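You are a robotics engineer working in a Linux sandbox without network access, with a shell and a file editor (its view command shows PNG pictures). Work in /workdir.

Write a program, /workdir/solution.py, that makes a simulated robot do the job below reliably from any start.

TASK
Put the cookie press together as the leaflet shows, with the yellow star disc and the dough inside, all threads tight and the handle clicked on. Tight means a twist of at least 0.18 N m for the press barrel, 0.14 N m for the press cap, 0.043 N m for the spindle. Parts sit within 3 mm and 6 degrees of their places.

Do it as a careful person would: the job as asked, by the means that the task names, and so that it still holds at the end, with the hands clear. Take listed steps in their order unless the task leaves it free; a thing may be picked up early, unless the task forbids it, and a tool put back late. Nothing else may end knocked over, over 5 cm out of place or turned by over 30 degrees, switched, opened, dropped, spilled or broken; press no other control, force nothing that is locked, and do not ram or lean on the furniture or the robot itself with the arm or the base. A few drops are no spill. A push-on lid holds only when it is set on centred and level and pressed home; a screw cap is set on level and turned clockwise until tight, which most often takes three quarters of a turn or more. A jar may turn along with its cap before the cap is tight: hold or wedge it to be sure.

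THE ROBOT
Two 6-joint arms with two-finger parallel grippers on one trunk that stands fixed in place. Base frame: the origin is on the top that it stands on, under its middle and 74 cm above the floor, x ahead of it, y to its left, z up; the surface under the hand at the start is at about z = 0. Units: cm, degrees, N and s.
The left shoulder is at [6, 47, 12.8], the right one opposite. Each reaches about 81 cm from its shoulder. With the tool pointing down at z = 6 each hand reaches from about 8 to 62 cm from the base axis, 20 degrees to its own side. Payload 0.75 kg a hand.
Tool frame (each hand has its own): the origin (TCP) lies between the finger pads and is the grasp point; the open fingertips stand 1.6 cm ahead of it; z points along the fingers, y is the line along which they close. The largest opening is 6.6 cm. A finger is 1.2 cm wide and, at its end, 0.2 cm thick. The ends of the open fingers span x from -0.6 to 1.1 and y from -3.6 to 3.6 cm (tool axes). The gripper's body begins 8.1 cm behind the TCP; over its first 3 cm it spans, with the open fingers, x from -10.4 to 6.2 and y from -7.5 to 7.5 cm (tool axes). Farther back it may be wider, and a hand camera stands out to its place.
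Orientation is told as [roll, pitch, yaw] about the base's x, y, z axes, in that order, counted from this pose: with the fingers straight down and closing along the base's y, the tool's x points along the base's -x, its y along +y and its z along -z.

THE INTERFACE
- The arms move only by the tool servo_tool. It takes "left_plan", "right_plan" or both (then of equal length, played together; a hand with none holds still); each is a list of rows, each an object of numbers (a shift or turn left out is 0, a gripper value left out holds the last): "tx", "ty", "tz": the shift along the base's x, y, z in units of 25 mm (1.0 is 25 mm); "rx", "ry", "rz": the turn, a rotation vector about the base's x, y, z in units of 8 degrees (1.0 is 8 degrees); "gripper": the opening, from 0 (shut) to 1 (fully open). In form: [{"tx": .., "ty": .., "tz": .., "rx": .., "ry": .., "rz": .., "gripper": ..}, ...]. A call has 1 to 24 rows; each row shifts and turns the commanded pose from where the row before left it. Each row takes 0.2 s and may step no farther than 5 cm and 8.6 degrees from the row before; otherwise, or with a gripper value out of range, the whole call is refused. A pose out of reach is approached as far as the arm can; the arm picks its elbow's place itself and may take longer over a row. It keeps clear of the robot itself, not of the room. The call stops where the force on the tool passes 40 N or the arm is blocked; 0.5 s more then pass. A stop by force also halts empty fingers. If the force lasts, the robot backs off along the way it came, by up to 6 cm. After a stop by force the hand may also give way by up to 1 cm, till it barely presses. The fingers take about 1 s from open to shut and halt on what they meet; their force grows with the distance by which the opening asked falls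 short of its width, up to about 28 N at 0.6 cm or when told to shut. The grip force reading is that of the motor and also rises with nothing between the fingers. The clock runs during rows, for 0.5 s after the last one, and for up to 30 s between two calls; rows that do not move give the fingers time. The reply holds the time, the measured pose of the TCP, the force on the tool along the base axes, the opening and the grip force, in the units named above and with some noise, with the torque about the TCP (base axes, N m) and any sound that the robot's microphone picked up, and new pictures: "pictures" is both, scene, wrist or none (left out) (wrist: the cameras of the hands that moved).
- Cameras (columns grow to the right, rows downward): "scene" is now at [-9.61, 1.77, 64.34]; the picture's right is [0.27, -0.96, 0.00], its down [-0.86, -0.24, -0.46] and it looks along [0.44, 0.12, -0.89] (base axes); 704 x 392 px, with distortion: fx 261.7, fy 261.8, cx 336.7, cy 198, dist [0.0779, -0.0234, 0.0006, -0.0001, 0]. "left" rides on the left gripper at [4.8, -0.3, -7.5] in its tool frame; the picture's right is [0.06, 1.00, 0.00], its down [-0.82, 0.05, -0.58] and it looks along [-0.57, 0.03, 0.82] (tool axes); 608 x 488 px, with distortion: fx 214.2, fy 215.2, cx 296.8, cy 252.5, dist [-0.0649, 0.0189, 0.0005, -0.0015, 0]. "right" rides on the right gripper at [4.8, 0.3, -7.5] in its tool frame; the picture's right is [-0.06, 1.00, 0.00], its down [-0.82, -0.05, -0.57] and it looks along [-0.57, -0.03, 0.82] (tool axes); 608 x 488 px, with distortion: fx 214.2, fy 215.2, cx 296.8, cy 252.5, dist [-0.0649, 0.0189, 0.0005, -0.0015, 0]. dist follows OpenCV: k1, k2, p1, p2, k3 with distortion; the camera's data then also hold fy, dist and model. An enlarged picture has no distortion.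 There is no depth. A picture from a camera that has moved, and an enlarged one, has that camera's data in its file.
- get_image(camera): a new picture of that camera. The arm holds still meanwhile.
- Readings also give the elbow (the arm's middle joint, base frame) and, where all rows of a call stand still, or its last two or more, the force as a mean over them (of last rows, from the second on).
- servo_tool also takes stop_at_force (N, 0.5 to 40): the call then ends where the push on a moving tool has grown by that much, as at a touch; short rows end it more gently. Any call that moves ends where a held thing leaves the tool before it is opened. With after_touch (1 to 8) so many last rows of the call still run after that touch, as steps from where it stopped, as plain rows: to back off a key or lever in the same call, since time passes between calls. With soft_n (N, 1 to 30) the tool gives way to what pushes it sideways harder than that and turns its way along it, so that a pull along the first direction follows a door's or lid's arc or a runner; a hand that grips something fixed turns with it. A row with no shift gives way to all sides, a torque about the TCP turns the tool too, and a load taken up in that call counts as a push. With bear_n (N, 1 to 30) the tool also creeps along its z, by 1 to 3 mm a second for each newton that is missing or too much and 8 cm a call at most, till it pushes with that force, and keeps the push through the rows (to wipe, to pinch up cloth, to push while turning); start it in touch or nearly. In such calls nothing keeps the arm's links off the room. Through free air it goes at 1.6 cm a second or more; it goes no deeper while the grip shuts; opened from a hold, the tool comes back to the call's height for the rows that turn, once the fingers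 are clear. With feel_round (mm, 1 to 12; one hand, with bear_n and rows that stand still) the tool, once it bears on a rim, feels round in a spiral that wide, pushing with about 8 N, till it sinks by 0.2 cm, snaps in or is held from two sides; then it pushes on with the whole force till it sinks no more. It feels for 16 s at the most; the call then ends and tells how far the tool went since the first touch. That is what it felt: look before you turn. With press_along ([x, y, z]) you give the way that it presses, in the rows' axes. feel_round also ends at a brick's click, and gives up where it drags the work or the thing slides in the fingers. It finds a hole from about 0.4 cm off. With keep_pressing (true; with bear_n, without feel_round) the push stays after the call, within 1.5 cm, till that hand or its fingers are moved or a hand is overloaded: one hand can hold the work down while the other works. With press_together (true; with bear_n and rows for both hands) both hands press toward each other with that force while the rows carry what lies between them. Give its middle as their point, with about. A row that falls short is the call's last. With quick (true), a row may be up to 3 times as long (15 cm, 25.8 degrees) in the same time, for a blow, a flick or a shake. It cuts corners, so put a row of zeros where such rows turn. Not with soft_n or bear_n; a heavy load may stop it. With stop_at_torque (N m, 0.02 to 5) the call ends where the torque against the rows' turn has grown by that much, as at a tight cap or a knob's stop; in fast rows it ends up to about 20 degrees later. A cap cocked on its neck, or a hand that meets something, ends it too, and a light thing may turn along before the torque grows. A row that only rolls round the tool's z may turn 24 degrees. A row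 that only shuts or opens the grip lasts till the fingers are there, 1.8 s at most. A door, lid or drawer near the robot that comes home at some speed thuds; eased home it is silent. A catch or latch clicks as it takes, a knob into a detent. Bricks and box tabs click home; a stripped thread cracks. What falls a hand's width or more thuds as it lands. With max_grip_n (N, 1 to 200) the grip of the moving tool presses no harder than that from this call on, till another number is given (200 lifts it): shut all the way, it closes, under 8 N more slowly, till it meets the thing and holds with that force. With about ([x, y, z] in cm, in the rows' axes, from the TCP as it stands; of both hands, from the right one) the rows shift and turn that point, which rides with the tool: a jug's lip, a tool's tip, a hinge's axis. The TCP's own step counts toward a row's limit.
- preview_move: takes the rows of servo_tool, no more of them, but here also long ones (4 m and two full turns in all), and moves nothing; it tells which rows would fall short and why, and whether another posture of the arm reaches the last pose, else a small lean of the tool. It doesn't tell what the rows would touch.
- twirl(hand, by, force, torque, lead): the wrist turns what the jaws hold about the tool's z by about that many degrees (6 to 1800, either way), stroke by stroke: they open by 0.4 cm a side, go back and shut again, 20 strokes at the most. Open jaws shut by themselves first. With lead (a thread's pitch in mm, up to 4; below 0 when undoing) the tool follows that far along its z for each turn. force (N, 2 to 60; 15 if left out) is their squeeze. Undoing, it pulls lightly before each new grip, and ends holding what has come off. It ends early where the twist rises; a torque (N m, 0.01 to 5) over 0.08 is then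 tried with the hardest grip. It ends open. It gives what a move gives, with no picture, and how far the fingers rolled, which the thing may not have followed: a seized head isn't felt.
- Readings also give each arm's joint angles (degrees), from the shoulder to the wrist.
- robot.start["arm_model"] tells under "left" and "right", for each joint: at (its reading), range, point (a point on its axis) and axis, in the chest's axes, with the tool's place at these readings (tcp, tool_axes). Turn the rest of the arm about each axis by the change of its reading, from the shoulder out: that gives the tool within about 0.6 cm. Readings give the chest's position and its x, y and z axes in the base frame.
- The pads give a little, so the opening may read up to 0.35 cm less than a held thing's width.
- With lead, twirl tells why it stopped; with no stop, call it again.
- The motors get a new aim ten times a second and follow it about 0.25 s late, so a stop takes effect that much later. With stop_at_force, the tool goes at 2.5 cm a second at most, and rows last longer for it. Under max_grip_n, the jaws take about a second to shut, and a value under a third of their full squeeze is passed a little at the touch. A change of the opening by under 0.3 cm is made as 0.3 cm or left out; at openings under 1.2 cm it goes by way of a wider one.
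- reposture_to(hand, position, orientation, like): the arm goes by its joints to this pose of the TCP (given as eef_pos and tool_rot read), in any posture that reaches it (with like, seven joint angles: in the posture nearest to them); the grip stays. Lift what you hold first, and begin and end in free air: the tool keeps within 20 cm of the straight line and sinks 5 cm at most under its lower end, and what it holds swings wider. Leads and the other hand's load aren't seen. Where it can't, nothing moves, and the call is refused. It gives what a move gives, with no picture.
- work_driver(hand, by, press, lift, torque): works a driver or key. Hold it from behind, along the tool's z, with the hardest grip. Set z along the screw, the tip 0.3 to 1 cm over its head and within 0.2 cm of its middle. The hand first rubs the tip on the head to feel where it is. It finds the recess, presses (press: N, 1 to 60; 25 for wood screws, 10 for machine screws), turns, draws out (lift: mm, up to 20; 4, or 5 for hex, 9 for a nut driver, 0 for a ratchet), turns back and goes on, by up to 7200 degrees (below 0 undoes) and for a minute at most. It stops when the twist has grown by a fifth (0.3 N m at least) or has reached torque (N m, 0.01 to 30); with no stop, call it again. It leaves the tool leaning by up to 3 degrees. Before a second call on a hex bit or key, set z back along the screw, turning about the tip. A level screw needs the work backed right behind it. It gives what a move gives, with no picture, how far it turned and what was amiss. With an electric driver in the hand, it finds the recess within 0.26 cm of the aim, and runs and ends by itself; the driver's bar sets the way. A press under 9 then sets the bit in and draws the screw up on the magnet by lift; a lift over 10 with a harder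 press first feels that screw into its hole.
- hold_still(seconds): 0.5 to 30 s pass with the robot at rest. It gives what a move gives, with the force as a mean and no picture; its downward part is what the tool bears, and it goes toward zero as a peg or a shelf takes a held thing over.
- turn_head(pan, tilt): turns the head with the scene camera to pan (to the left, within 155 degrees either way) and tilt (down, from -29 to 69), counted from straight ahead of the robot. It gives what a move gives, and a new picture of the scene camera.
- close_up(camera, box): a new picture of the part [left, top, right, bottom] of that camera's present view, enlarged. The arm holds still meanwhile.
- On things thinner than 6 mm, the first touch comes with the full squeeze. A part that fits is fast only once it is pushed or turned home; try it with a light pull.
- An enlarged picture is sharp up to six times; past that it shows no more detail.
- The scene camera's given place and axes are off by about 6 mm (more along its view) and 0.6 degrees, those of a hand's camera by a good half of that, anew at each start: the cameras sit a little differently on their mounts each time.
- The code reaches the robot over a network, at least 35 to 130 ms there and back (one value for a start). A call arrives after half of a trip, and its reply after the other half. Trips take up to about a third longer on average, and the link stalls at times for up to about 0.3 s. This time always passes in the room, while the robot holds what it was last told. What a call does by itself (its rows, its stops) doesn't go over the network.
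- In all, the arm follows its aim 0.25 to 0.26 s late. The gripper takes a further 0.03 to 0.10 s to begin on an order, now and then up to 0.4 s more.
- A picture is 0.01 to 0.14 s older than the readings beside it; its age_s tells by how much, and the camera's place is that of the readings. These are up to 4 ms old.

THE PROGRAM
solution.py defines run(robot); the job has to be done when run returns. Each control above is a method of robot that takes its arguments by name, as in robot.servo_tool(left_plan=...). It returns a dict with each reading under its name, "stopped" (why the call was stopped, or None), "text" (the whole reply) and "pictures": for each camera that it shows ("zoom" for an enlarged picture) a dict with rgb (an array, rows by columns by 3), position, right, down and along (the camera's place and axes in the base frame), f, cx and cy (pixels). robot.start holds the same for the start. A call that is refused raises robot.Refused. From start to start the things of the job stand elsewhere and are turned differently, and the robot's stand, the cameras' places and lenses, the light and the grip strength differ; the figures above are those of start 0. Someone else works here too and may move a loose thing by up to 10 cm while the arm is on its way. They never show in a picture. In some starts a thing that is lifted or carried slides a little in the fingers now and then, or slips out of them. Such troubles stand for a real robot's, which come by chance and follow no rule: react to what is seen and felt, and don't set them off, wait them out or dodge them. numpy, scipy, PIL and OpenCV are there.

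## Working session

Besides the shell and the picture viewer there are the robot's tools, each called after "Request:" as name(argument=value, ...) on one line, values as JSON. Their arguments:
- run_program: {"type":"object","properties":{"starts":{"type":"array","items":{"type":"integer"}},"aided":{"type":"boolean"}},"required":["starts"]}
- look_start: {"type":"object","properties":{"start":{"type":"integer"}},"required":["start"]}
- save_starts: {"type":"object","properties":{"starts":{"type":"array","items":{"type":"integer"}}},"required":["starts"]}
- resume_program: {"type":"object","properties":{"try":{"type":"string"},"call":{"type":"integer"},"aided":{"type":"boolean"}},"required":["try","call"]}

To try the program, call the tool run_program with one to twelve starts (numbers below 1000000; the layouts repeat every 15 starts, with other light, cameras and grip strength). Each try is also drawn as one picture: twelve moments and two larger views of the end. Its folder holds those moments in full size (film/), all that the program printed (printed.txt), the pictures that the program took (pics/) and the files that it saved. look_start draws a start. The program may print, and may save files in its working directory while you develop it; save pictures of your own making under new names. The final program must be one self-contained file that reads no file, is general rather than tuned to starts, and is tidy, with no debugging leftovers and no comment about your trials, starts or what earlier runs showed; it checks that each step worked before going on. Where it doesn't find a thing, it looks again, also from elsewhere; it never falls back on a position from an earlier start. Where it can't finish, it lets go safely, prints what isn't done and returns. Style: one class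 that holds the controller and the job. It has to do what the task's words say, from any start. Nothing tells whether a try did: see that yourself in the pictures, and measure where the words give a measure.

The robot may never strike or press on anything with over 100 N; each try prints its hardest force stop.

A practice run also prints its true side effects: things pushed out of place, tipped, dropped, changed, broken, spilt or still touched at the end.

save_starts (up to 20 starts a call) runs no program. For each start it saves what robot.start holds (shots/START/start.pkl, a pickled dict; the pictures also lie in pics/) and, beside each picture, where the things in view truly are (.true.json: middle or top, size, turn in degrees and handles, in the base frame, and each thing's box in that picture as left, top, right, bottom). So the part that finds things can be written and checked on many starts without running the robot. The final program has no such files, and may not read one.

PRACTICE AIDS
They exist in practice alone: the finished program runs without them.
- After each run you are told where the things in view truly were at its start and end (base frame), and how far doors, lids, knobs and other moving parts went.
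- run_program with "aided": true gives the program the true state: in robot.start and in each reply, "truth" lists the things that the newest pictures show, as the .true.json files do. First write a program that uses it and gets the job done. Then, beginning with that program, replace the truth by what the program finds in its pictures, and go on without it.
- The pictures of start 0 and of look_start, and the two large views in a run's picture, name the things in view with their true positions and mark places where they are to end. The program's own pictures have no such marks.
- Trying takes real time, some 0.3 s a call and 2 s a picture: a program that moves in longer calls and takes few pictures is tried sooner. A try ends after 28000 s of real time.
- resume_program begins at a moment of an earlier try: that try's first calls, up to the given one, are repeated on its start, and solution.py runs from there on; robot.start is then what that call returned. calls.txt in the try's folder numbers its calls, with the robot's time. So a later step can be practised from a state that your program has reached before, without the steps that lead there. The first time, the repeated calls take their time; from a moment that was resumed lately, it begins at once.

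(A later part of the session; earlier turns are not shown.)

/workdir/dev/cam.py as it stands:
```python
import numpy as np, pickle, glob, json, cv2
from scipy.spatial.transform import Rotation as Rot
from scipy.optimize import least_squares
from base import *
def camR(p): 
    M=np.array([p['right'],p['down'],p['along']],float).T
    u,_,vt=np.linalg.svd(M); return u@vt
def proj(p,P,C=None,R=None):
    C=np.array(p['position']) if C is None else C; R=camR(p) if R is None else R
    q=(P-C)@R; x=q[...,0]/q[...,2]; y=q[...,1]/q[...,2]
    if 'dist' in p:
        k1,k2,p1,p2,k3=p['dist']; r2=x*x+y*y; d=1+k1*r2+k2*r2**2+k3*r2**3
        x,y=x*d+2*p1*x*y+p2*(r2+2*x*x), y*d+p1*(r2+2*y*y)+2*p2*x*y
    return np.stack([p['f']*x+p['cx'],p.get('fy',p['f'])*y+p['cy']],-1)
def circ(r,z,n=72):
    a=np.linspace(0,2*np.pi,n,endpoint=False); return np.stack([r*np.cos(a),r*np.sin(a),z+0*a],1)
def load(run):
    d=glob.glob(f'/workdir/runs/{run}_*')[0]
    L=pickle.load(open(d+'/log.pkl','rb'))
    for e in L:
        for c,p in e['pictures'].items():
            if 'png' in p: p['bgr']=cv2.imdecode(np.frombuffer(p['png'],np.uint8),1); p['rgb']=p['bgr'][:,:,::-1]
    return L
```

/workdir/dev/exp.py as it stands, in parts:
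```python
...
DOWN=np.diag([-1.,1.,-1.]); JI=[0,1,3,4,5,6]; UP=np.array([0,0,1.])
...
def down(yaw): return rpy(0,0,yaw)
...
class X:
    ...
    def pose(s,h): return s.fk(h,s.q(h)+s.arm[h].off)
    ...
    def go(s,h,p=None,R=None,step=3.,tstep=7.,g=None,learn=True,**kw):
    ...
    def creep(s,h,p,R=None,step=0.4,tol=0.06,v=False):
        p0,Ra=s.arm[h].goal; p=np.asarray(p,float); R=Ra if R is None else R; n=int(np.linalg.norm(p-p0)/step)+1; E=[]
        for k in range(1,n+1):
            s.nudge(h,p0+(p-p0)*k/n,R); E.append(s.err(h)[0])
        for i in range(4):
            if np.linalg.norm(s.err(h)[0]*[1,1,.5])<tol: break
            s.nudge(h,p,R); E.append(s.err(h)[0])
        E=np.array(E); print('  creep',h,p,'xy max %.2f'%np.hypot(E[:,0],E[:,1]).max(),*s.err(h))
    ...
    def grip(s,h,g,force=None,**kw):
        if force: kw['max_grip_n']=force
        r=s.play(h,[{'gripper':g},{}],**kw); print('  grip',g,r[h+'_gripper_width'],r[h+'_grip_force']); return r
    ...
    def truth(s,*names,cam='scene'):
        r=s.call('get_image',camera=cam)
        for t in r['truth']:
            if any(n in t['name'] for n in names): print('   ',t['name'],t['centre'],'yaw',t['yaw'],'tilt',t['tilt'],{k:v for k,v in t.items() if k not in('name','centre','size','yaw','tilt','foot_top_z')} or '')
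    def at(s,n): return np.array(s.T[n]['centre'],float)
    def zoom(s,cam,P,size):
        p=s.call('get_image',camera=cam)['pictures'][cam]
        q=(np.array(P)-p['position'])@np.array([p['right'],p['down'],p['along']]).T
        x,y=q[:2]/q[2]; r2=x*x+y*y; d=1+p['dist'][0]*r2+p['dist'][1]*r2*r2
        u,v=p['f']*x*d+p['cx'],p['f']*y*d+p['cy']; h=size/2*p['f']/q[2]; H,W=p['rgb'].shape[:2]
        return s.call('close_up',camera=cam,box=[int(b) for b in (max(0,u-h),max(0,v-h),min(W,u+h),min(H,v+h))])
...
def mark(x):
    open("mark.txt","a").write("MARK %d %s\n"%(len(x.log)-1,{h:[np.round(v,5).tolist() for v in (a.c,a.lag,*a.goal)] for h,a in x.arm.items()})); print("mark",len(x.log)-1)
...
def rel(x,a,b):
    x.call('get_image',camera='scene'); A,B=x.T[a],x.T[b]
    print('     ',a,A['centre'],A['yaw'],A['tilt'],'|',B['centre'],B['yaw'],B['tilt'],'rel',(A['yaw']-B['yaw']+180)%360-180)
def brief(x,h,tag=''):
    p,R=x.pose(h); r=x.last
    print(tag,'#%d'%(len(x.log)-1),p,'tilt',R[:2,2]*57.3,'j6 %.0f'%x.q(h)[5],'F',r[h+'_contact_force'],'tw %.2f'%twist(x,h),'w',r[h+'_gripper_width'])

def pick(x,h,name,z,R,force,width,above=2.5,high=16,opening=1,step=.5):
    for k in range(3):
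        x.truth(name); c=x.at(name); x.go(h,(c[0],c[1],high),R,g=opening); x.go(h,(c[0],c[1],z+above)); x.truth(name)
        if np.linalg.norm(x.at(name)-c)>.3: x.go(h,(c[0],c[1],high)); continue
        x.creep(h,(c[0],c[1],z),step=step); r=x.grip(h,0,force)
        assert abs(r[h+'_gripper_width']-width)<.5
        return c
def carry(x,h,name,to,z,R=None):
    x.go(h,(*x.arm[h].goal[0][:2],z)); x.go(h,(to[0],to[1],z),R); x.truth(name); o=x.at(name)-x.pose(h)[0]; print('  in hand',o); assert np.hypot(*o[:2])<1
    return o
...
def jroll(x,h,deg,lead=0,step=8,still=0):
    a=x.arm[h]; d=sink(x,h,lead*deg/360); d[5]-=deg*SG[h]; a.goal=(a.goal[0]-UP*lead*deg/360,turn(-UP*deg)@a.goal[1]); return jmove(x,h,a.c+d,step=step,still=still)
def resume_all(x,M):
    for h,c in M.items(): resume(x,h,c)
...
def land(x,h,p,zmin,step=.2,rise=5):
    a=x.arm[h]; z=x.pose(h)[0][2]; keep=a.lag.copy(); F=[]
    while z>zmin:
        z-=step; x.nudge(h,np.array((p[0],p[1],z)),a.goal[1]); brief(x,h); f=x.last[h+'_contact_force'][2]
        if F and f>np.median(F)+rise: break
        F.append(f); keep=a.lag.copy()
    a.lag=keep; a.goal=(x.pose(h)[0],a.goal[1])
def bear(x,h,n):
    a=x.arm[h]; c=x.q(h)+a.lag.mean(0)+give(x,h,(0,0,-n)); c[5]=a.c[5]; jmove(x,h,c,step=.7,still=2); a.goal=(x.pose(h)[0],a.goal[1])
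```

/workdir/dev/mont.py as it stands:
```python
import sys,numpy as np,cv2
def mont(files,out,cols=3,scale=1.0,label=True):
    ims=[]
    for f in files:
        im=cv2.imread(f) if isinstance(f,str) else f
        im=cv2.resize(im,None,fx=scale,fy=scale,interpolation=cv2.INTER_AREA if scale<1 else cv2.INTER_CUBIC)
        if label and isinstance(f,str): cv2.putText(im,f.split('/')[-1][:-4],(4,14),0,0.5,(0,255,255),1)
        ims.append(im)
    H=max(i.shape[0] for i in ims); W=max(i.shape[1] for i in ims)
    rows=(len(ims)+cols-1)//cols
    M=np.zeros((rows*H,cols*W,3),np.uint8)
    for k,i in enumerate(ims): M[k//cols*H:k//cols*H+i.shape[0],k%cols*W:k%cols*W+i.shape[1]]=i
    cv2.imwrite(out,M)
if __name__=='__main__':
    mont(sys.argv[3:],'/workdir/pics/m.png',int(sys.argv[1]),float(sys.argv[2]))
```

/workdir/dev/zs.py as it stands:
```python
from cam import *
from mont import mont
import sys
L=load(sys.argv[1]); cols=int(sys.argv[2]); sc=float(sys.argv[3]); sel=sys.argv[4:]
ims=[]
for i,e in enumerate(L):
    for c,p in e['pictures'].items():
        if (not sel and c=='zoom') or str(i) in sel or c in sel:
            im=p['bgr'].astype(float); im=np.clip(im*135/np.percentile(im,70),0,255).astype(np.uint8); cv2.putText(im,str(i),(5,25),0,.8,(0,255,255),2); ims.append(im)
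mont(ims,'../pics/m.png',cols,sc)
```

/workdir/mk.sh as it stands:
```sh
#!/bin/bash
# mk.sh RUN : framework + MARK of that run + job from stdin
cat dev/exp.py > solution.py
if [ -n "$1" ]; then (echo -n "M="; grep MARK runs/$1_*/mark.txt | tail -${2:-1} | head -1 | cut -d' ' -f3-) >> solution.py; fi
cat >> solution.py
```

Request:
resume_program(try="027_start0", call=543, aided=true)

```text
start 0: the program ran to its end; ended at 590 s after 67 calls; force stops 0; side effects: press spindle is still touched; picture: runs/028_start0/film.png
truly, at the start (base frame, cm): press foot ring middle [16.3, 6.3, 1.4], turned -105.0 degrees; star disc middle [-0.5, 21.3, 2.4], turned -69.0 degrees; dough log middle [11.2, 30.2, 3.6], turned -85.0 degrees; piston middle [19.3, -5.3, 1.4], turned -88.0 degrees; press barrel middle [19.2, 19.3, 2.5], turned -171.0 degrees; press cap middle [4.5, -26.0, 1.3], turned -122.0 degrees; spindle middle [18.4, -12.6, 5.8], turned -94.0 degrees; press handle middle [30.5, -0.5, 1.2], turned -127.0 degrees; dough saucer middle [20.5, 33.0, 0.4], turned -90.0 degrees; leaflet middle [47.1, -15.8, 13.3], turned -90.0 degrees; flower disc middle [-0.6, 29.1, 2.4], turned -89.0 degrees; spindle block middle [18.4, -12.6, 1.8], turned -94.0 degrees
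truly, at the end (base frame, cm): press foot ring middle [15.5, -28.9, 1.4], turned -38.0 degrees; dough log middle [15.5, -28.9, 5.4], turned 97.0 degrees; piston middle [15.5, -28.9, 10.3], turned 151.0 degrees; press barrel middle [15.5, -28.9, 7.0], turned -21.0 degrees; press cap middle [15.5, -28.9, 12.6], turned -104.0 degrees; spindle middle [15.5, -28.9, 17.6], turned -22.0 degrees; press handle middle [30.5, -0.5, 1.2], turned -127.0 degrees; dough saucer middle [20.5, 33.0, 0.4], turned -90.0 degrees; spindle block middle [18.4, -12.7, 1.8], turned -94.0 degrees; flower disc middle [-0.6, 29.1, 2.4], turned -89.0 degrees; leaflet middle [47.1, -15.8, 13.3], turned -90.0 degrees; disc board middle [-0.5, 21.3, 1.1], turned -89.0 degrees; ribbon disc middle [-0.3, 13.5, 2.4], turned -49.0 degrees
  grip 0.5 3.27 0.1
    press cap [16.0, -29.1, 12.6] yaw -30.0 tilt 0 
  creep right [ 16.  -29.1  21.8] xy max 0.11 [-0.01  0.04  0.04] [-0.38  0.21 -0.38]
  grip 0 1.47 28.2
 #9 [ 16.02 -29.17  22.04] tilt [ 0.31 -0.22] j6 -158 F [2.6, 4.0, 3.3] tw -0.01 w 1.47
mark 9
0 0 tw 0.04 [16.0, -29.1, 18.3] 95.0 -40.0 4.8 10.4
0 1 tw 0.07 [16.0, -29.3, 18.2] 56.0 -41.0 0.4 10.3
0 2 tw 0.06 [16.0, -29.3, 18.2] 16.0 -41.0 6.3 10.4
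0 3 tw 0.02 [15.9, -29.3, 18.2] -24.0 -41.0 6.6 10.4
0 4 tw 0.03 [15.8, -29.3, 18.1] -65.0 -41.0 6.4 10.4
0 5 tw 0.05 [15.8, -29.1, 18.1] -105.0 -40.0 9.6 10.4
0 6 tw 0.05 [15.9, -29.1, 18.1] -147.0 -39.0 1.4 10.4
0 7 tw 0.01 [15.9, -29.0, 18.0] 173.0 -39.0 5.6 10.4
  grip 0.5 3.27 0.1
    press cap [16.0, -29.1, 12.6] yaw -39.0 tilt 0 
  creep right [ 16.  -29.1  21.5] xy max 0.09 [ 0.02 -0.03  0.06] [-0.   -0.12  0.04]
  grip 0 1.5 28.0
 #33 [ 16.07 -29.08  21.43] tilt [ 0.17 -0.22] j6 -158 F [1.4, 1.8, 12.1] tw -0.04 w 1.5
mark 33
1 0 tw 0.05 [16.0, -29.0, 18.0] 133.0 -38.0 9.9 10.3
1 1 tw 0.02 [16.0, -29.0, 17.9] 93.0 -38.0 12.8 10.3
1 2 tw 0.05 [16.0, -29.0, 17.9] 53.0 -38.0 6.7 10.3
1 3 tw 0.06 [15.9, -29.0, 17.9] 14.0 -39.0 8.4 10.3
1 4 tw 0.05 [15.9, -29.0, 17.9] -26.0 -39.0 11.6 10.3
1 5 tw 0.02 [15.9, -29.0, 17.8] -66.0 -39.0 14.5 10.4
1 6 tw 0.03 [15.9, -29.0, 17.8] -105.0 -39.0 14.9 10.3
1 7 tw 0.03 [15.9, -28.9, 17.8] -145.0 -39.0 10.2 10.4
  grip 0.5 3.27 0.0
    press cap [15.9, -29.0, 12.6] yaw -38.0 tilt 0 
  creep right [ 15.9 -29.   21.3] xy max 0.08 [ 0.01 -0.03  0.04] [-0.26  0.05  0.14]
  grip 0 1.47 27.8
 #57 [ 15.94 -29.03  21.38] tilt [-0.06 -0.41] j6 -158 F [0.9, 0.0, 1.7] tw -0.03 w 1.47
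mark 57
2 0 tw -0.00 [15.8, -28.9, 17.7] 176.0 -40.0 1.5 10.4
2 1 tw 0.04 [15.7, -29.0, 17.7] 138.0 -42.0 4.7 10.4
2 2 tw 0.07 [15.6, -29.0, 17.7] 99.0 -43.0 9.7 10.3
2 3 tw 0.17 [15.5, -29.0, 17.6] 82.0 -65.0 8.0 10.3
2 4 tw 0.16 [15.5, -28.9, 17.6] 82.0 -104.0 7.7 10.3
mark 67
```

```bash
cd /workdir; tail -1 runs/028_start0/calls.txt; ./mk.sh 028 <<'EOF'
def job(x):
    h='right'; resume_all(x,M); a=x.arm[h]
    for n in(11,14,17,20,24,28,32):
        bear(x,h,n); jroll(x,h,14,0,step=4,still=3); brief(x,h,str(n)); rel(x,'spindle','press cap')
EOF
```

```text
610 590.4 s get_image
```

Request:
resume_program(try="028_start0", call=610, aided=true)

```text
start 0: the program ran to its end; ended at 614 s after 21 calls; force stops 0; side effects: press spindle is still touched; picture: runs/029_start0/film.png
truly, at the start (base frame, cm): press foot ring middle [16.3, 6.3, 1.4], turned -105.0 degrees; star disc middle [-0.5, 21.3, 2.4], turned -69.0 degrees; dough log middle [11.2, 30.2, 3.6], turned -85.0 degrees; piston middle [19.3, -5.3, 1.4], turned -88.0 degrees; press barrel middle [19.2, 19.3, 2.5], turned -171.0 degrees; press cap middle [4.5, -26.0, 1.3], turned -122.0 degrees; spindle middle [18.4, -12.6, 5.8], turned -94.0 degrees; press handle middle [30.5, -0.5, 1.2], turned -127.0 degrees; dough saucer middle [20.5, 33.0, 0.4], turned -90.0 degrees; leaflet middle [47.1, -15.8, 13.3], turned -90.0 degrees; flower disc middle [-0.6, 29.1, 2.4], turned -89.0 degrees; spindle block middle [18.4, -12.6, 1.8], turned -94.0 degrees
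truly, at the end (base frame, cm): press foot ring middle [15.1, -29.3, 1.4], turned -63.0 degrees; dough log middle [15.2, -29.3, 5.4], turned 71.0 degrees; piston middle [15.1, -29.3, 10.3], turned 125.0 degrees; press barrel middle [15.1, -29.3, 7.0], turned -47.0 degrees; press cap middle [15.1, -29.3, 12.6], turned -130.0 degrees; spindle middle [15.1, -29.3, 17.6], turned -48.0 degrees; press handle middle [30.5, -0.5, 1.2], turned -127.0 degrees; dough saucer middle [20.5, 33.0, 0.4], turned -90.0 degrees; spindle block middle [18.4, -12.7, 1.8], turned -94.0 degrees; flower disc middle [-0.6, 29.1, 2.4], turned -89.0 degrees; leaflet middle [47.1, -15.8, 13.3], turned -90.0 degrees; disc board middle [-0.5, 21.3, 1.1], turned -89.0 degrees; ribbon disc middle [-0.3, 13.5, 2.4], turned -49.0 degrees
11 #2 [ 15.8  -28.91  21.19] tilt [0.22 0.41] j6 54 F [1.0, 1.2, 9.4] tw 0.19 w 1.47
      spindle [15.4, -28.8, 17.6] -34.0 0 | [15.4, -28.8, 12.6] -117.0 0 rel 83.0
14 #5 [ 15.76 -28.96  21.09] tilt [0.26 0.39] j6 69 F [3.9, 2.4, 12.2] tw 0.18 w 1.5
      spindle [15.4, -28.8, 17.6] -38.0 0 | [15.4, -28.8, 12.6] -120.0 0 rel 82.0
17 #8 [ 15.69 -28.97  20.96] tilt [0.53 0.37] j6 84 F [0.7, 1.6, 12.7] tw 0.07 w 1.47
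      spindle [15.4, -28.8, 17.6] -38.0 0 | [15.4, -28.8, 12.6] -120.0 0 rel 82.0
20 #11 [ 15.65 -29.01  20.78] tilt [0.54 0.33] j6 97 F [3.0, 0.5, 16.1] tw 0.21 w 1.47
      spindle [15.4, -28.9, 17.6] -39.0 0 | [15.4, -28.9, 12.6] -121.0 0 rel 82.0
24 #14 [ 15.6  -29.02  20.59] tilt [0.85 0.24] j6 112 F [2.6, 0.9, 19.9] tw 0.06 w 1.47
      spindle [15.4, -28.9, 17.6] -39.0 0 | [15.4, -28.9, 12.6] -121.0 0 rel 82.0
28 #17 [ 15.45 -29.16  20.02] tilt [ 0.65 -0.55] j6 125 F [1.4, -1.8, 16.0] tw 0.23 w 1.32
      spindle [15.2, -29.1, 17.6] -43.0 0 | [15.2, -29.1, 12.6] -125.0 0 rel 82.0
32 #20 [ 15.34 -29.37  19.28] tilt [ 0.34 -1.51] j6 139 F [2.8, -1.1, 15.2] tw 0.16 w 1.14
      spindle [15.1, -29.3, 17.6] -48.0 0 | [15.1, -29.3, 12.6] -130.0 0 rel 82.0
```

```bash
cd /workdir; ./mk.sh 028 <<'EOF'
def job(x):
    h='right'; resume_all(x,M); a=x.arm[h]
    jroll(x,h,-1); bear(x,h,0); x.grip(h,.6); x.creep(h,x.pose(h)[0]+UP*3.5,step=.8); x.go(h,x.pose(h)[0]+UP*1); rel(x,'spindle','press cap'); S=x.at('spindle')
    x.zoom(h,S+UP*4,6); x.go(h,(28,-10,27),down(53)); H=x.at('press handle'); x.go(h,(H[0]-3,H[1]-3,8)); x.zoom(h,H,10); x.go(h,(H[0]+3,H[1]-3,8),down(143-90)); x.zoom(h,H,10)
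    pick(x,h,'press handle',2.4,down(53),200,2.2,above=3,high=10,opening=.6); o=carry(x,h,'press handle',S,26,down(53)); x.zoom(h,S+UP*5,10)
    x.creep(h,(S[0]-o[0],S[1]-o[1],25.4),step=.5); x.truth('spindle','handle'); x.zoom(h,S+UP*5,8)
    land(x,h,S-o,22); rel(x,'press handle','spindle'); mark(x)
    for n in(5,10,15,20,25,30): bear(x,h,n); brief(x,h,str(n)); rel(x,'press handle','spindle')
    bear(x,h,0); x.grip(h,.6); x.creep(h,x.pose(h)[0]+UP*3.5,step=.8); rel(x,'press handle','spindle'); x.zoom(h,S+UP*5,10); x.go(h,(28,-40,28)); x.zoom('scene',S-UP*5,30)
    mark(x)
EOF
```

```text
(no output)
```

Request:
resume_program(try="028_start0", call=610, aided=true)

```text
start 0: the program crashed; ended at 619 s after 36 calls; force stops 0; side effects: press handle is still touched; picture: runs/030_start0/film.png
truly, at the start (base frame, cm): press foot ring middle [16.3, 6.3, 1.4], turned -105.0 degrees; star disc middle [-0.5, 21.3, 2.4], turned -69.0 degrees; dough log middle [11.2, 30.2, 3.6], turned -85.0 degrees; piston middle [19.3, -5.3, 1.4], turned -88.0 degrees; press barrel middle [19.2, 19.3, 2.5], turned -171.0 degrees; press cap middle [4.5, -26.0, 1.3], turned -122.0 degrees; spindle middle [18.4, -12.6, 5.8], turned -94.0 degrees; press handle middle [30.5, -0.5, 1.2], turned -127.0 degrees; dough saucer middle [20.5, 33.0, 0.4], turned -90.0 degrees; leaflet middle [47.1, -15.8, 13.3], turned -90.0 degrees; flower disc middle [-0.6, 29.1, 2.4], turned -89.0 degrees; spindle block middle [18.4, -12.6, 1.8], turned -94.0 degrees
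truly, at the end (base frame, cm): press foot ring middle [15.5, -28.8, 1.4], turned -38.0 degrees; dough log middle [15.5, -28.8, 5.4], turned 97.0 degrees; piston middle [15.5, -28.8, 10.3], turned 151.0 degrees; press barrel middle [15.5, -28.8, 7.0], turned -21.0 degrees; press cap middle [15.5, -28.8, 12.6], turned -104.0 degrees; spindle middle [15.5, -28.8, 17.6], turned -22.0 degrees; press handle middle [30.6, -0.6, 1.2], turned -127.0 degrees; spindle block middle [18.4, -12.7, 1.8], turned -94.0 degrees; leaflet middle [47.1, -15.8, 13.3], turned -90.0 degrees; dough saucer middle [20.5, 33.0, 0.4], turned -90.0 degrees; flower disc middle [-0.6, 29.1, 2.4], turned -89.0 degrees; ribbon disc middle [-0.3, 13.5, 2.4], turned -49.0 degrees; disc board middle [-0.5, 21.3, 1.1], turned -89.0 degrees
  grip 0.6 3.96 0.1
  creep right [ 15.81 -28.81  24.68] xy max 0.11 [-0.03  0.01  0.01] [0.35 0.08 0.42]
      spindle [15.5, -28.8, 17.6] -22.0 0 | [15.5, -28.8, 12.6] -104.0 0 rel 82.0
    press handle [30.5, -0.5, 1.2] yaw -127.0 tilt 0 
    press handle [30.5, -0.5, 1.2] yaw -127.0 tilt 0 
  creep right [30.5 -0.5  2.4] xy max 0.12 [-0.01  0.03  0.2 ] [ 0.65 -0.05 -0.34]
  grip 0 2.04 27.8
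Traceback (most recent call last):
  File "solution.py", line 139, in run
    try: job(x)
         ~~~^^^
  File "solution.py", line 206, in job
    pick(x,h,'press handle',2.4,down(53),200,2.2,above=3,high=10,opening=.6); o=carry(x,h,'press handle',S,26,down(53)); x.zoom(h,S+UP*5,10)
                                                                                ~~~~~^^^^^^^^^^^^^^^^^^^^^^^^^^^^^^^^^^
  File "solution.py", line 179, in carry
    x.go(h,(*x.arm[h].goal[0][:2],z)); x.go(h,(to[0],to[1],z),R); x.truth(name); o=x.at(name)-x.pose(h)[0]; print('  in hand',o); assert np.hypot(*o[:2])<1
    ~~~~^^^^^^^^^^^^^^^^^^^^^^^^^^^^^
  File "solution.py", line 70, in go
    qn=s.ik(h,p0+(p-p0)*k/n,turn(w*k/n)@Ra,q+a.off)-a.off; d=qn-q
       ~~~~^^^^^^^^^^^^^^^^^^^^^^^^^^^^^^^^^^^^^^^^
  File "solution.py", line 52, in ik
    raise RuntimeError('ik %s'%p)
RuntimeError: ik [30.5  -0.5  23.05]
```

```bash
cd /workdir; sed -i "s/o=carry(x,h,'press handle',S,26,down(53))/x.go(h,(30.5,-.5,8)); x.go(h,(24,-14,18)); o=carry(x,h,'press handle',S,26.3,down(53))/; s/S\[1\]-o\[1\],25.4)/S[1]-o[1],25.6)/; s/'press handle',2.4,/'press handle',2.6,/" solution.py
```

```text
(no output)
```

Request:
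resume_program(try="028_start0", call=610, aided=true)

```text
start 0: the program ran to its end; ended at 655 s after 87 calls; force stops 0; side effects: none; picture: runs/031_start0/film.png
truly, at the start (base frame, cm): press foot ring middle [16.3, 6.3, 1.4], turned -105.0 degrees; star disc middle [-0.5, 21.3, 2.4], turned -69.0 degrees; dough log middle [11.2, 30.2, 3.6], turned -85.0 degrees; piston middle [19.3, -5.3, 1.4], turned -88.0 degrees; press barrel middle [19.2, 19.3, 2.5], turned -171.0 degrees; press cap middle [4.5, -26.0, 1.3], turned -122.0 degrees; spindle middle [18.4, -12.6, 5.8], turned -94.0 degrees; press handle middle [30.5, -0.5, 1.2], turned -127.0 degrees; dough saucer middle [20.5, 33.0, 0.4], turned -90.0 degrees; leaflet middle [47.1, -15.8, 13.3], turned -90.0 degrees; flower disc middle [-0.6, 29.1, 2.4], turned -89.0 degrees; spindle block middle [18.4, -12.6, 1.8], turned -94.0 degrees
truly, at the end (base frame, cm): press foot ring middle [15.5, -28.8, 1.4], turned -38.0 degrees; star disc middle [15.5, -28.8, 1.6], turned -7.0 degrees; dough log middle [15.5, -28.8, 5.4], turned 97.0 degrees; piston middle [15.5, -28.8, 10.3], turned 151.0 degrees; press barrel middle [15.5, -28.8, 7.0], turned -21.0 degrees; press cap middle [15.5, -28.8, 12.6], turned -104.0 degrees; spindle middle [15.5, -28.8, 17.6], turned -22.0 degrees; press handle middle [15.5, -28.8, 22.6], turned -121.0 degrees; dough saucer middle [20.5, 33.0, 0.4], turned -90.0 degrees; flower disc middle [-0.6, 29.1, 2.4], turned -89.0 degrees; disc board middle [-0.5, 21.3, 1.1], turned -89.0 degrees; leaflet middle [47.1, -15.8, 13.3], turned -90.0 degrees; ribbon disc middle [-0.3, 13.5, 2.4], turned -49.0 degrees; spindle block middle [18.4, -12.7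, 1.8], turned -94.0 degrees
rip 0 2.1 27.6
    press handle [15.3, -29.0, 26.0] yaw -122.0 tilt 2 
  in hand [-0.1   0.26 -1.45]
  creep right [ 15.6  -29.06  25.6 ] xy max 0.15 [-0.14 -0.05  0.14] [ 0.4  -0.18  0.39]
    spindle [15.5, -28.8, 17.6] yaw -22.0 tilt 0 
    press handle [15.3, -28.8, 24.3] yaw -122.0 tilt 0 
    spindle block [18.4, -12.7, 1.8] yaw -94.0 tilt 0 
 #53 [ 15.72 -29.14  25.47] tilt [-0.31 -0.23] j6 10 F [-1.6, -0.8, 2.2] tw -0.02 w 2.1
 #54 [ 15.65 -29.    25.38] tilt [-0.    0.16] j6 10 F [4.0, 5.8, 5.5] tw 0.00 w 2.1
 #55 [ 15.56 -29.15  25.17] tilt [0.   0.16] j6 10 F [4.4, 5.6, 6.5] tw -0.01 w 2.1
 #56 [ 15.58 -29.06  24.96] tilt [0.12 0.32] j6 10 F [2.8, 4.8, 5.0] tw 0.02 w 2.1
 #57 [ 15.56 -29.04  24.7 ] tilt [0.12 0.32] j6 10 F [2.5, 5.7, 5.1] tw -0.07 w 2.1
 #58 [ 15.62 -29.09  24.66] tilt [0.   0.16] j6 10 F [3.2, 6.2, 5.4] tw 0.02 w 2.1
 #59 [ 15.58 -29.16  24.29] tilt [-0.12  0.  ] j6 10 F [4.2, 5.6, 3.5] tw 0.03 w 2.1
 #60 [ 15.54 -29.12  24.19] tilt [0.   0.16] j6 10 F [3.4, 5.0, 4.9] tw 0.01 w 2.1
 #61 [ 15.58 -29.04  24.15] tilt [0.19 0.4 ] j6 10 F [-0.5, -1.0, 11.8] tw -0.01 w 2.1
      press handle [15.5, -28.8, 22.7] -121.0 0 | [15.5, -28.8, 17.6] -22.0 0 rel -99.0
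mark 62
5 #63 [ 15.61 -29.03  24.15] tilt [0.19 0.39] j6 10 F [1.2, 0.5, 7.3] tw 0.02 w 2.1
      press handle [15.5, -28.8, 22.7] -121.0 0 | [15.5, -28.8, 17.6] -22.0 0 rel -99.0
10 #65 [ 15.61 -29.04  24.15] tilt [0.19 0.39] j6 10 F [1.0, -1.2, 10.1] tw 0.00 w 2.1
      press handle [15.5, -28.8, 22.7] -121.0 0 | [15.5, -28.8, 17.6] -22.0 0 rel -99.0
15 #67 [ 15.61 -29.04  24.14] tilt [0.19 0.39] j6 10 F [-1.0, 0.2, 16.2] tw 0.03 w 2.1
      press handle [15.5, -28.8, 22.7] -121.0 0 | [15.5, -28.8, 17.6] -22.0 0 rel -99.0
  #69 servo_tool: None heard: snap
20 #69 [ 15.61 -29.07  24.06] tilt [0.05 0.37] j6 10 F [-2.1, -2.4, 21.6] tw -0.03 w 2.1
      press handle [15.5, -28.8, 22.6] -121.0 0 | [15.5, -28.8, 17.6] -22.0 0 rel -99.0
25 #71 [ 15.6  -29.08  23.97] tilt [-0.01  0.3 ] j6 10 F [0.0, 2.0, 30.4] tw -0.08 w 2.1
      press handle [15.5, -28.8, 22.6] -121.0 0 | [15.5, -28.8, 17.6] -22.0 0 rel -99.0
30 #73 [ 15.56 -29.16  23.7 ] tilt [-0.06  0.08] j6 10 F [1.8, 1.4, 30.7] tw -0.03 w 2.07
      press handle [15.5, -28.8, 22.6] -121.0 0 | [15.5, -28.8, 17.6] -22.0 0 rel -99.0
  grip 0.6 3.99 0.1
  creep right [ 15.54 -29.14  27.21] xy max 0.07 [-0.01 -0.    0.04] [0.01 0.13 0.53]
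      press handle [15.5, -28.8, 22.6] -121.0 0 | [15.5, -28.8, 17.6] -22.0 0 rel -99.0
mark 87
```

```bash
cd /workdir; cat runs/031_start0/printed.txt | cut -c1-130 | sed -n 6,30p; cd dev; python3 zs.py 031 4 0.6
```

```text
  creep right [30.5 -0.5  2.6] xy max 0.20 [-0.03 -0.14  0.08] [-0.16  0.07  0.05]
  grip 0 2.1 27.6
    press handle [15.3, -29.0, 26.0] yaw -122.0 tilt 2 
  in hand [-0.1   0.26 -1.45]
  creep right [ 15.6  -29.06  25.6 ] xy max 0.15 [-0.14 -0.05  0.14] [ 0.4  -0.18  0.39]
    spindle [15.5, -28.8, 17.6] yaw -22.0 tilt 0 
    press handle [15.3, -28.8, 24.3] yaw -122.0 tilt 0 
    spindle block [18.4, -12.7, 1.8] yaw -94.0 tilt 0 
 #53 [ 15.72 -29.14  25.47] tilt [-0.31 -0.23] j6 10 F [-1.6, -0.8, 2.2] tw -0.02 w 2.1
 #54 [ 15.65 -29.    25.38] tilt [-0.    0.16] j6 10 F [4.0, 5.8, 5.5] tw 0.00 w 2.1
 #55 [ 15.56 -29.15  25.17] tilt [0.   0.16] j6 10 F [4.4, 5.6, 6.5] tw -0.01 w 2.1
 #56 [ 15.58 -29.06  24.96] tilt [0.12 0.32] j6 10 F [2.8, 4.8, 5.0] tw 0.02 w 2.1
 #57 [ 15.56 -29.04  24.7 ] tilt [0.12 0.32] j6 10 F [2.5, 5.7, 5.1] tw -0.07 w 2.1
 #58 [ 15.62 -29.09  24.66] tilt [0.   0.16] j6 10 F [3.2, 6.2, 5.4] tw 0.02 w 2.1
 #59 [ 15.58 -29.16  24.29] tilt [-0.12  0.  ] j6 10 F [4.2, 5.6, 3.5] tw 0.03 w 2.1
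 #60 [ 15.54 -29.12  24.19] tilt [0.   0.16] j6 10 F [3.4, 5.0, 4.9] tw 0.01 w 2.1
 #61 [ 15.58 -29.04  24.15] tilt [0.19 0.4 ] j6 10 F [-0.5, -1.0, 11.8] tw -0.01 w 2.1
      press handle [15.5, -28.8, 22.7] -121.0 0 | [15.5, -28.8, 17.6] -22.0 0 rel -99.0
mark 62
5 #63 [ 15.61 -29.03  24.15] tilt [0.19 0.39] j6 10 F [1.2, 0.5, 7.3] tw 0.02 w 2.1
      press handle [15.5, -28.8, 22.7] -121.0 0 | [15.5, -28.8, 17.6] -22.0 0 rel -99.0
10 #65 [ 15.61 -29.04  24.15] tilt [0.19 0.39] j6 10 F [1.0, -1.2, 10.1] tw 0.00 w 2.1
      press handle [15.5, -28.8, 22.7] -121.0 0 | [15.5, -28.8, 17.6] -22.0 0 rel -99.0
15 #67 [ 15.61 -29.04  24.14] tilt [0.19 0.39] j6 10 F [-1.0, 0.2, 16.2] tw 0.03 w 2.1
      press handle [15.5, -28.8, 22.7] -121.0 0 | [15.5, -28.8, 17.6] -22.0 0 rel -99.0
```

View /workdir/pics/m.png

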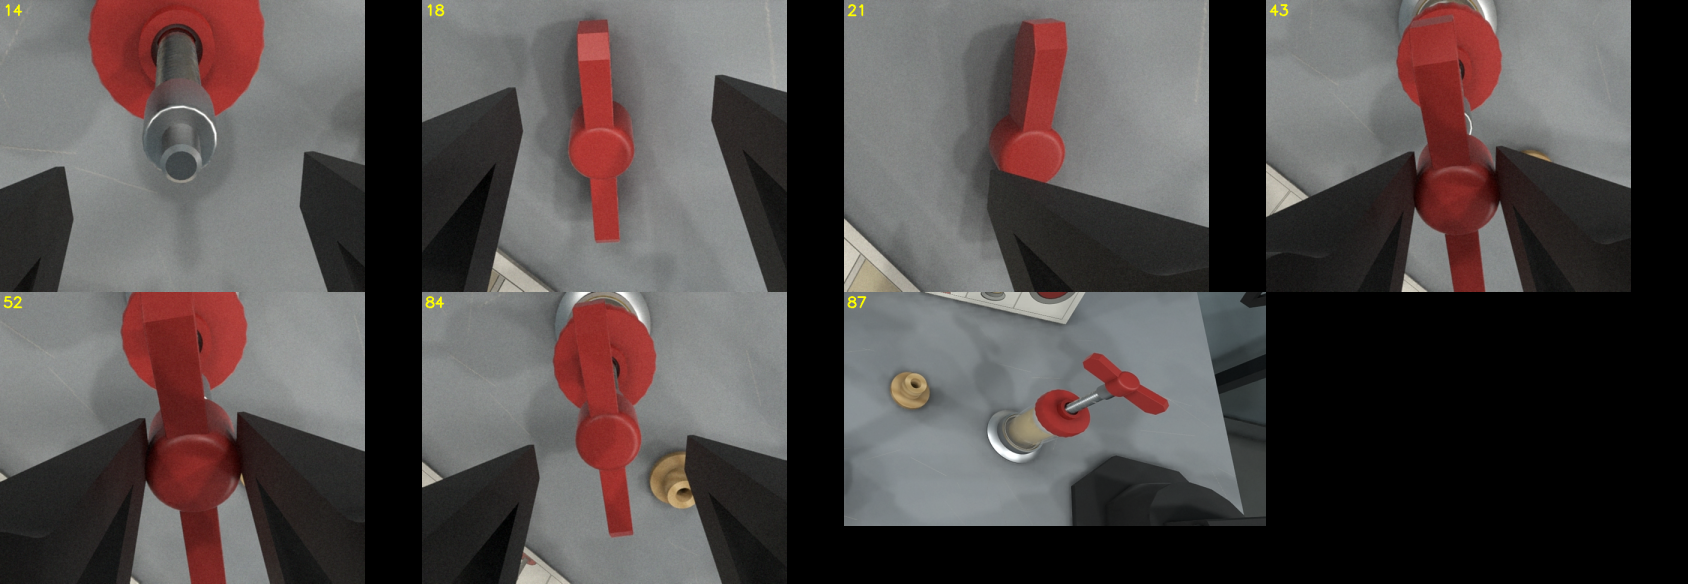

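```bash
cd /workdir
python3 - <<'EOF'
import pickle,json,glob,numpy as np
for k in (0,3,7):
    s=pickle.load(open(f'shots/{k}/start.pkl','rb')); m=s['arm_model']['right']; P=np.array(m['point'])
    print(P[0],P[1],np.linalg.norm(P[3]-P[1]),np.linalg.norm(P[5]-P[3]),np.linalg.norm(np.array(m['tcp'])-P[5]),np.degrees(np.arctan2(np.hypot(*(P[3]-P[1])[:2]),(P[3]-P[1])[2])),m['at'][1],s['chest position'])
    print({k:v for k,v in s['pictures']['right'].items() if k!='rgb'})
print(s.keys())
for t in json.load(open(glob.glob('shots/3/pics/*scene.true.json')[0])): print(t)
EOF
```

```text
[  6.  -47.   -4.8] [  6. -47.   0.] 30.584842651221862 29.996734822310245 19.97227578419645 7.401548352609401 -3.83 [-0.02, 0.02, 12.81]
{'position': array([ 34.88, -46.63,  27.82]), 'right': array([ 0.059 ,  0.9983, -0.003 ]), 'down': array([ 0.8257, -0.0471,  0.5621]), 'along': array([ 0.561 , -0.0356, -0.8271]), 'f': 214.2, 'cx': 296.8, 'cy': 252.5, 'fy': 215.2, 'dist': array([-0.0649,  0.0189,  0.0005, -0.0015,  0.    ]), 'model': 'radial', 'age_s': 0.066}
[  6.  -47.   -4.8] [  6. -47.   0.] 30.584352208278013 30.0007649902465 19.972428495303216 30.360816153529065 19.14 [0.01, 0.01, 12.8]
{'position': array([ 28.68, -10.8 ,  28.92]), 'right': array([ 0.0529,  0.9985, -0.0112]), 'down': array([ 0.8231, -0.0372,  0.5665]), 'along': array([ 0.5654, -0.0391, -0.8239]), 'f': 214.2, 'cx': 296.8, 'cy': 252.5, 'fy': 215.2, 'dist': array([-0.0649,  0.0189,  0.0005, -0.0015,  0.    ]), 'model': 'radial', 'age_s': 0.054}
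[  6.  -47.   -4.8] [  6. -47.   0.] 30.59413996176392 29.99451116454475 19.97272890718742 23.342939720104784 12.11 [-0.01, -0.0, 12.79]
{'position': array([ 27.3 , -14.59,  34.32]), 'right': array([ 0.0568,  0.9983, -0.0126]), 'down': array([ 0.8227, -0.0397,  0.5672]), 'along': array([ 0.5657, -0.0426, -0.8235]), 'f': 214.2, 'cx': 296.8, 'cy': 252.5, 'fy': 215.2, 'dist': array([-0.0649,  0.0189,  0.0005, -0.0015,  0.    ]), 'model': 'radial', 'age_s': 0.027}
dict_keys(['stopped', 'text', 'time_s', 'left_eef_pos', 'left_tool_rot', 'left_contact_force', 'left_wrist_torque', 'left_gripper_width', 'left_grip_force', 'left_joint angles', 'left_elbow', 'right_eef_pos', 'right_tool_rot', 'right_contact_force', 'right_wrist_torque', 'right_gripper_width', 'right_grip_force', 'right_joint angles', 'right_elbow', 'chest position', 'chest axes', 'head pan, tilt', 'pictures', 'arm_model'])
time_s
things
```

```bash
cd /workdir; python3 - <<'EOF'
import pickle,json,glob,numpy as np
T=json.load(open(glob.glob('shots/3/pics/*scene.true.json')[0]))['things']
for t in T: print({k:v for k,v in t.items() if k!='box'})
for k in range(15):
    T={}
    for f in glob.glob(f'shots/{k}/pics/*.true.json'):
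        for t in json.load(open(f))['things']: T[t['name']]=t
    g=lambda n,y=0:'%s(%.0f,%.0f%s)'%(n.split()[-1][:4] if 'disc' not in n else n[:4],*T[n]['centre'][:2],',%d'%T[n]['yaw'] if y else '') if n in T else '-'
    print(k,g('press foot ring'),g('star disc'),g('press barrel',1),g('dough log'),g('piston'),g('press cap'),g('spindle'),g('press handle',1),g('leaflet',1),g('disc board',1))
EOF
```

```text
{'name': 'press foot ring', 'centre': [18.4, -1.5, 1.4], 'size': [8.0, 8.0, 2.7], 'yaw': 106.0, 'tilt': 0, 'foot_top_z': [0.0, 2.7]}
{'name': 'star disc', 'centre': [14.3, 19.5, 2.4], 'size': [4.9, 4.9, 0.4], 'yaw': -66.0, 'tilt': 0, 'foot_top_z': [2.2, 2.6]}
{'name': 'dough log', 'centre': [21.5, 21.7, 2.0], 'size': [4.0, 4.0, 7.2], 'yaw': 152.0, 'tilt': 90, 'foot_top_z': [-0.7, 4.7]}
{'name': 'piston', 'centre': [2.3, -26.7, 1.4], 'size': [4.2, 4.2, 2.7], 'yaw': 66.0, 'tilt': 0, 'foot_top_z': [0.0, 2.7]}
{'name': 'press barrel', 'centre': [30.1, 9.2, 2.5], 'size': [5.0, 5.0, 10.5], 'yaw': -82.0, 'tilt': 90, 'foot_top_z': [0.0, 5.0]}
{'name': 'press cap', 'centre': [17.3, -34.0, 1.3], 'size': [5.9, 5.9, 2.6], 'yaw': -45.0, 'tilt': 0, 'foot_top_z': [0.0, 2.6]}
{'name': 'spindle', 'centre': [19.5, -20.0, 5.8], 'size': [1.6, 1.6, 10.0], 'yaw': -90.0, 'tilt': 0, 'foot_top_z': [0.8, 10.8]}
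{'name': 'press handle', 'centre': [11.4, -14.2, 1.2], 'size': [8.0, 2.2, 2.3], 'yaw': -115.0, 'tilt': 0, 'foot_top_z': [0.0, 2.3]}
{'name': 'leaflet', 'centre': [40.5, -32.3, 13.3], 'size': [42.0, 19.3, 26.5], 'yaw': -72.0, 'tilt': 0, 'foot_top_z': [0.0, 26.5]}
{'name': 'spindle block', 'centre': [19.5, -20.0, 1.8], 'size': [6.0, 6.0, 3.6], 'yaw': -90.0, 'tilt': 0, 'foot_top_z': [0.0, 3.6]}
{'name': 'ribbon disc', 'centre': [14.8, 11.7, 2.4], 'size': [4.9, 4.9, 0.4], 'yaw': -46.0, 'tilt': 0, 'foot_top_z': [2.2, 2.6]}
{'name': 'disc board', 'centre': [14.3, 19.5, 1.1], 'size': [23.0, 7.0, 2.2], 'yaw': -86.0, 'tilt': 0, 'foot_top_z': [0.0, 2.2]}
{'name': 'dough saucer', 'centre': [27.6, 32.9, 0.4], 'size': [11.2, 11.2, 0.7], 'yaw': -87.0, 'tilt': 0, 'foot_top_z': [0.0, 0.7]}
{'name': 'flower disc', 'centre': [13.8, 27.3, 2.4], 'size': [4.9, 4.9, 0.4], 'yaw': -86.0, 'tilt': 0, 'foot_top_z': [2.2, 2.6]}
0 ring(16,6) star(-0,21) barr(19,19,-171) log(11,30) pist(19,-5) cap(4,-26) spin(18,-13) hand(30,-0,-127) leaf(47,-16,-90) -
1 ring(23,-0) star(3,24) barr(26,13,118) log(36,18) pist(1,-34) cap(18,-21) spin(8,-14) hand(16,-33,69) leaf(43,-20,-90) disc(3,24,-108)
2 ring(13,-3) star(2,22) barr(34,11,44) log(13,14) pist(12,-30) cap(20,-44) spin(17,-17) hand(21,-34,-118) leaf(46,-30,-81) disc(2,22,-81)
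3 ring(18,-2) star(14,20) barr(30,9,-82) log(22,22) pist(2,-27) cap(17,-34) spin(20,-20) hand(11,-14,-115) leaf(40,-32,-72) disc(14,20,-86)
4 ring(13,-7) star(1,21) barr(20,20,114) log(32,16) pist(26,-14) cap(4,-21) spin(17,-23) hand(21,-40,170) leaf(48,-19,-85) disc(1,21,-89)
5 ring(0,-14) star(-1,22) barr(15,12,135) log(36,33) pist(26,-29) cap(-0,-30) spin(13,-21) hand(28,-5,73) leaf(45,-18,-91) disc(-1,22,-91)
6 ring(27,11) star(-4,20) barr(14,14,-175) log(16,22) pist(12,-32) cap(-6,-26) spin(17,-15) hand(7,-22,34) leaf(35,-30,-94) disc(-4,20,-99)
7 ring(22,-13) star(9,18) barr(32,8,-36) log(27,21) pist(24,-32) cap(5,-29) spin(9,-13) hand(22,-41,9) leaf(42,-31,-85) disc(9,18,-86)
8 ring(13,-2) star(2,22) barr(28,11,-64) log(21,30) pist(27,-1) cap(4,-25) spin(17,-14) hand(24,-32,-69) leaf(48,-28,-90) disc(2,22,-105)
9 ring(17,-30) star(8,16) barr(22,10,96) log(20,33) pist(17,-11) cap(5,-12) spin(30,-11) hand(14,-2,63) leaf(48,-22,-96) disc(8,16,-89)
10 ring(32,4) star(5,19) barr(14,-4,91) log(22,32) pist(4,-10) cap(16,-30) spin(22,-21) hand(5,-26,138) leaf(39,-34,-85) disc(5,19,-95)
11 ring(17,3) star(1,23) barr(15,19,-12) log(34,10) pist(18,-37) cap(15,-25) spin(19,-8) hand(4,-26,102) leaf(38,-25,-78) disc(1,23,-85)
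12 ring(14,7) star(1,20) barr(15,21,-78) log(18,-4) pist(30,3) cap(1,-25) spin(19,-24) hand(16,-14,-4) leaf(48,-14,-81) disc(1,20,-103)
13 ring(25,2) star(3,19) barr(27,18,-23) log(18,26) pist(11,2) cap(23,-32) spin(17,-22) hand(3,-11,-82) leaf(46,-30,-105) disc(3,19,-110)
14 ring(24,1) star(7,24) barr(23,17,86) log(10,5) pist(7,-16) cap(4,-31) spin(22,-22) hand(15,-31,-139) leaf(46,-21,-86) disc(7,24,-79)
```

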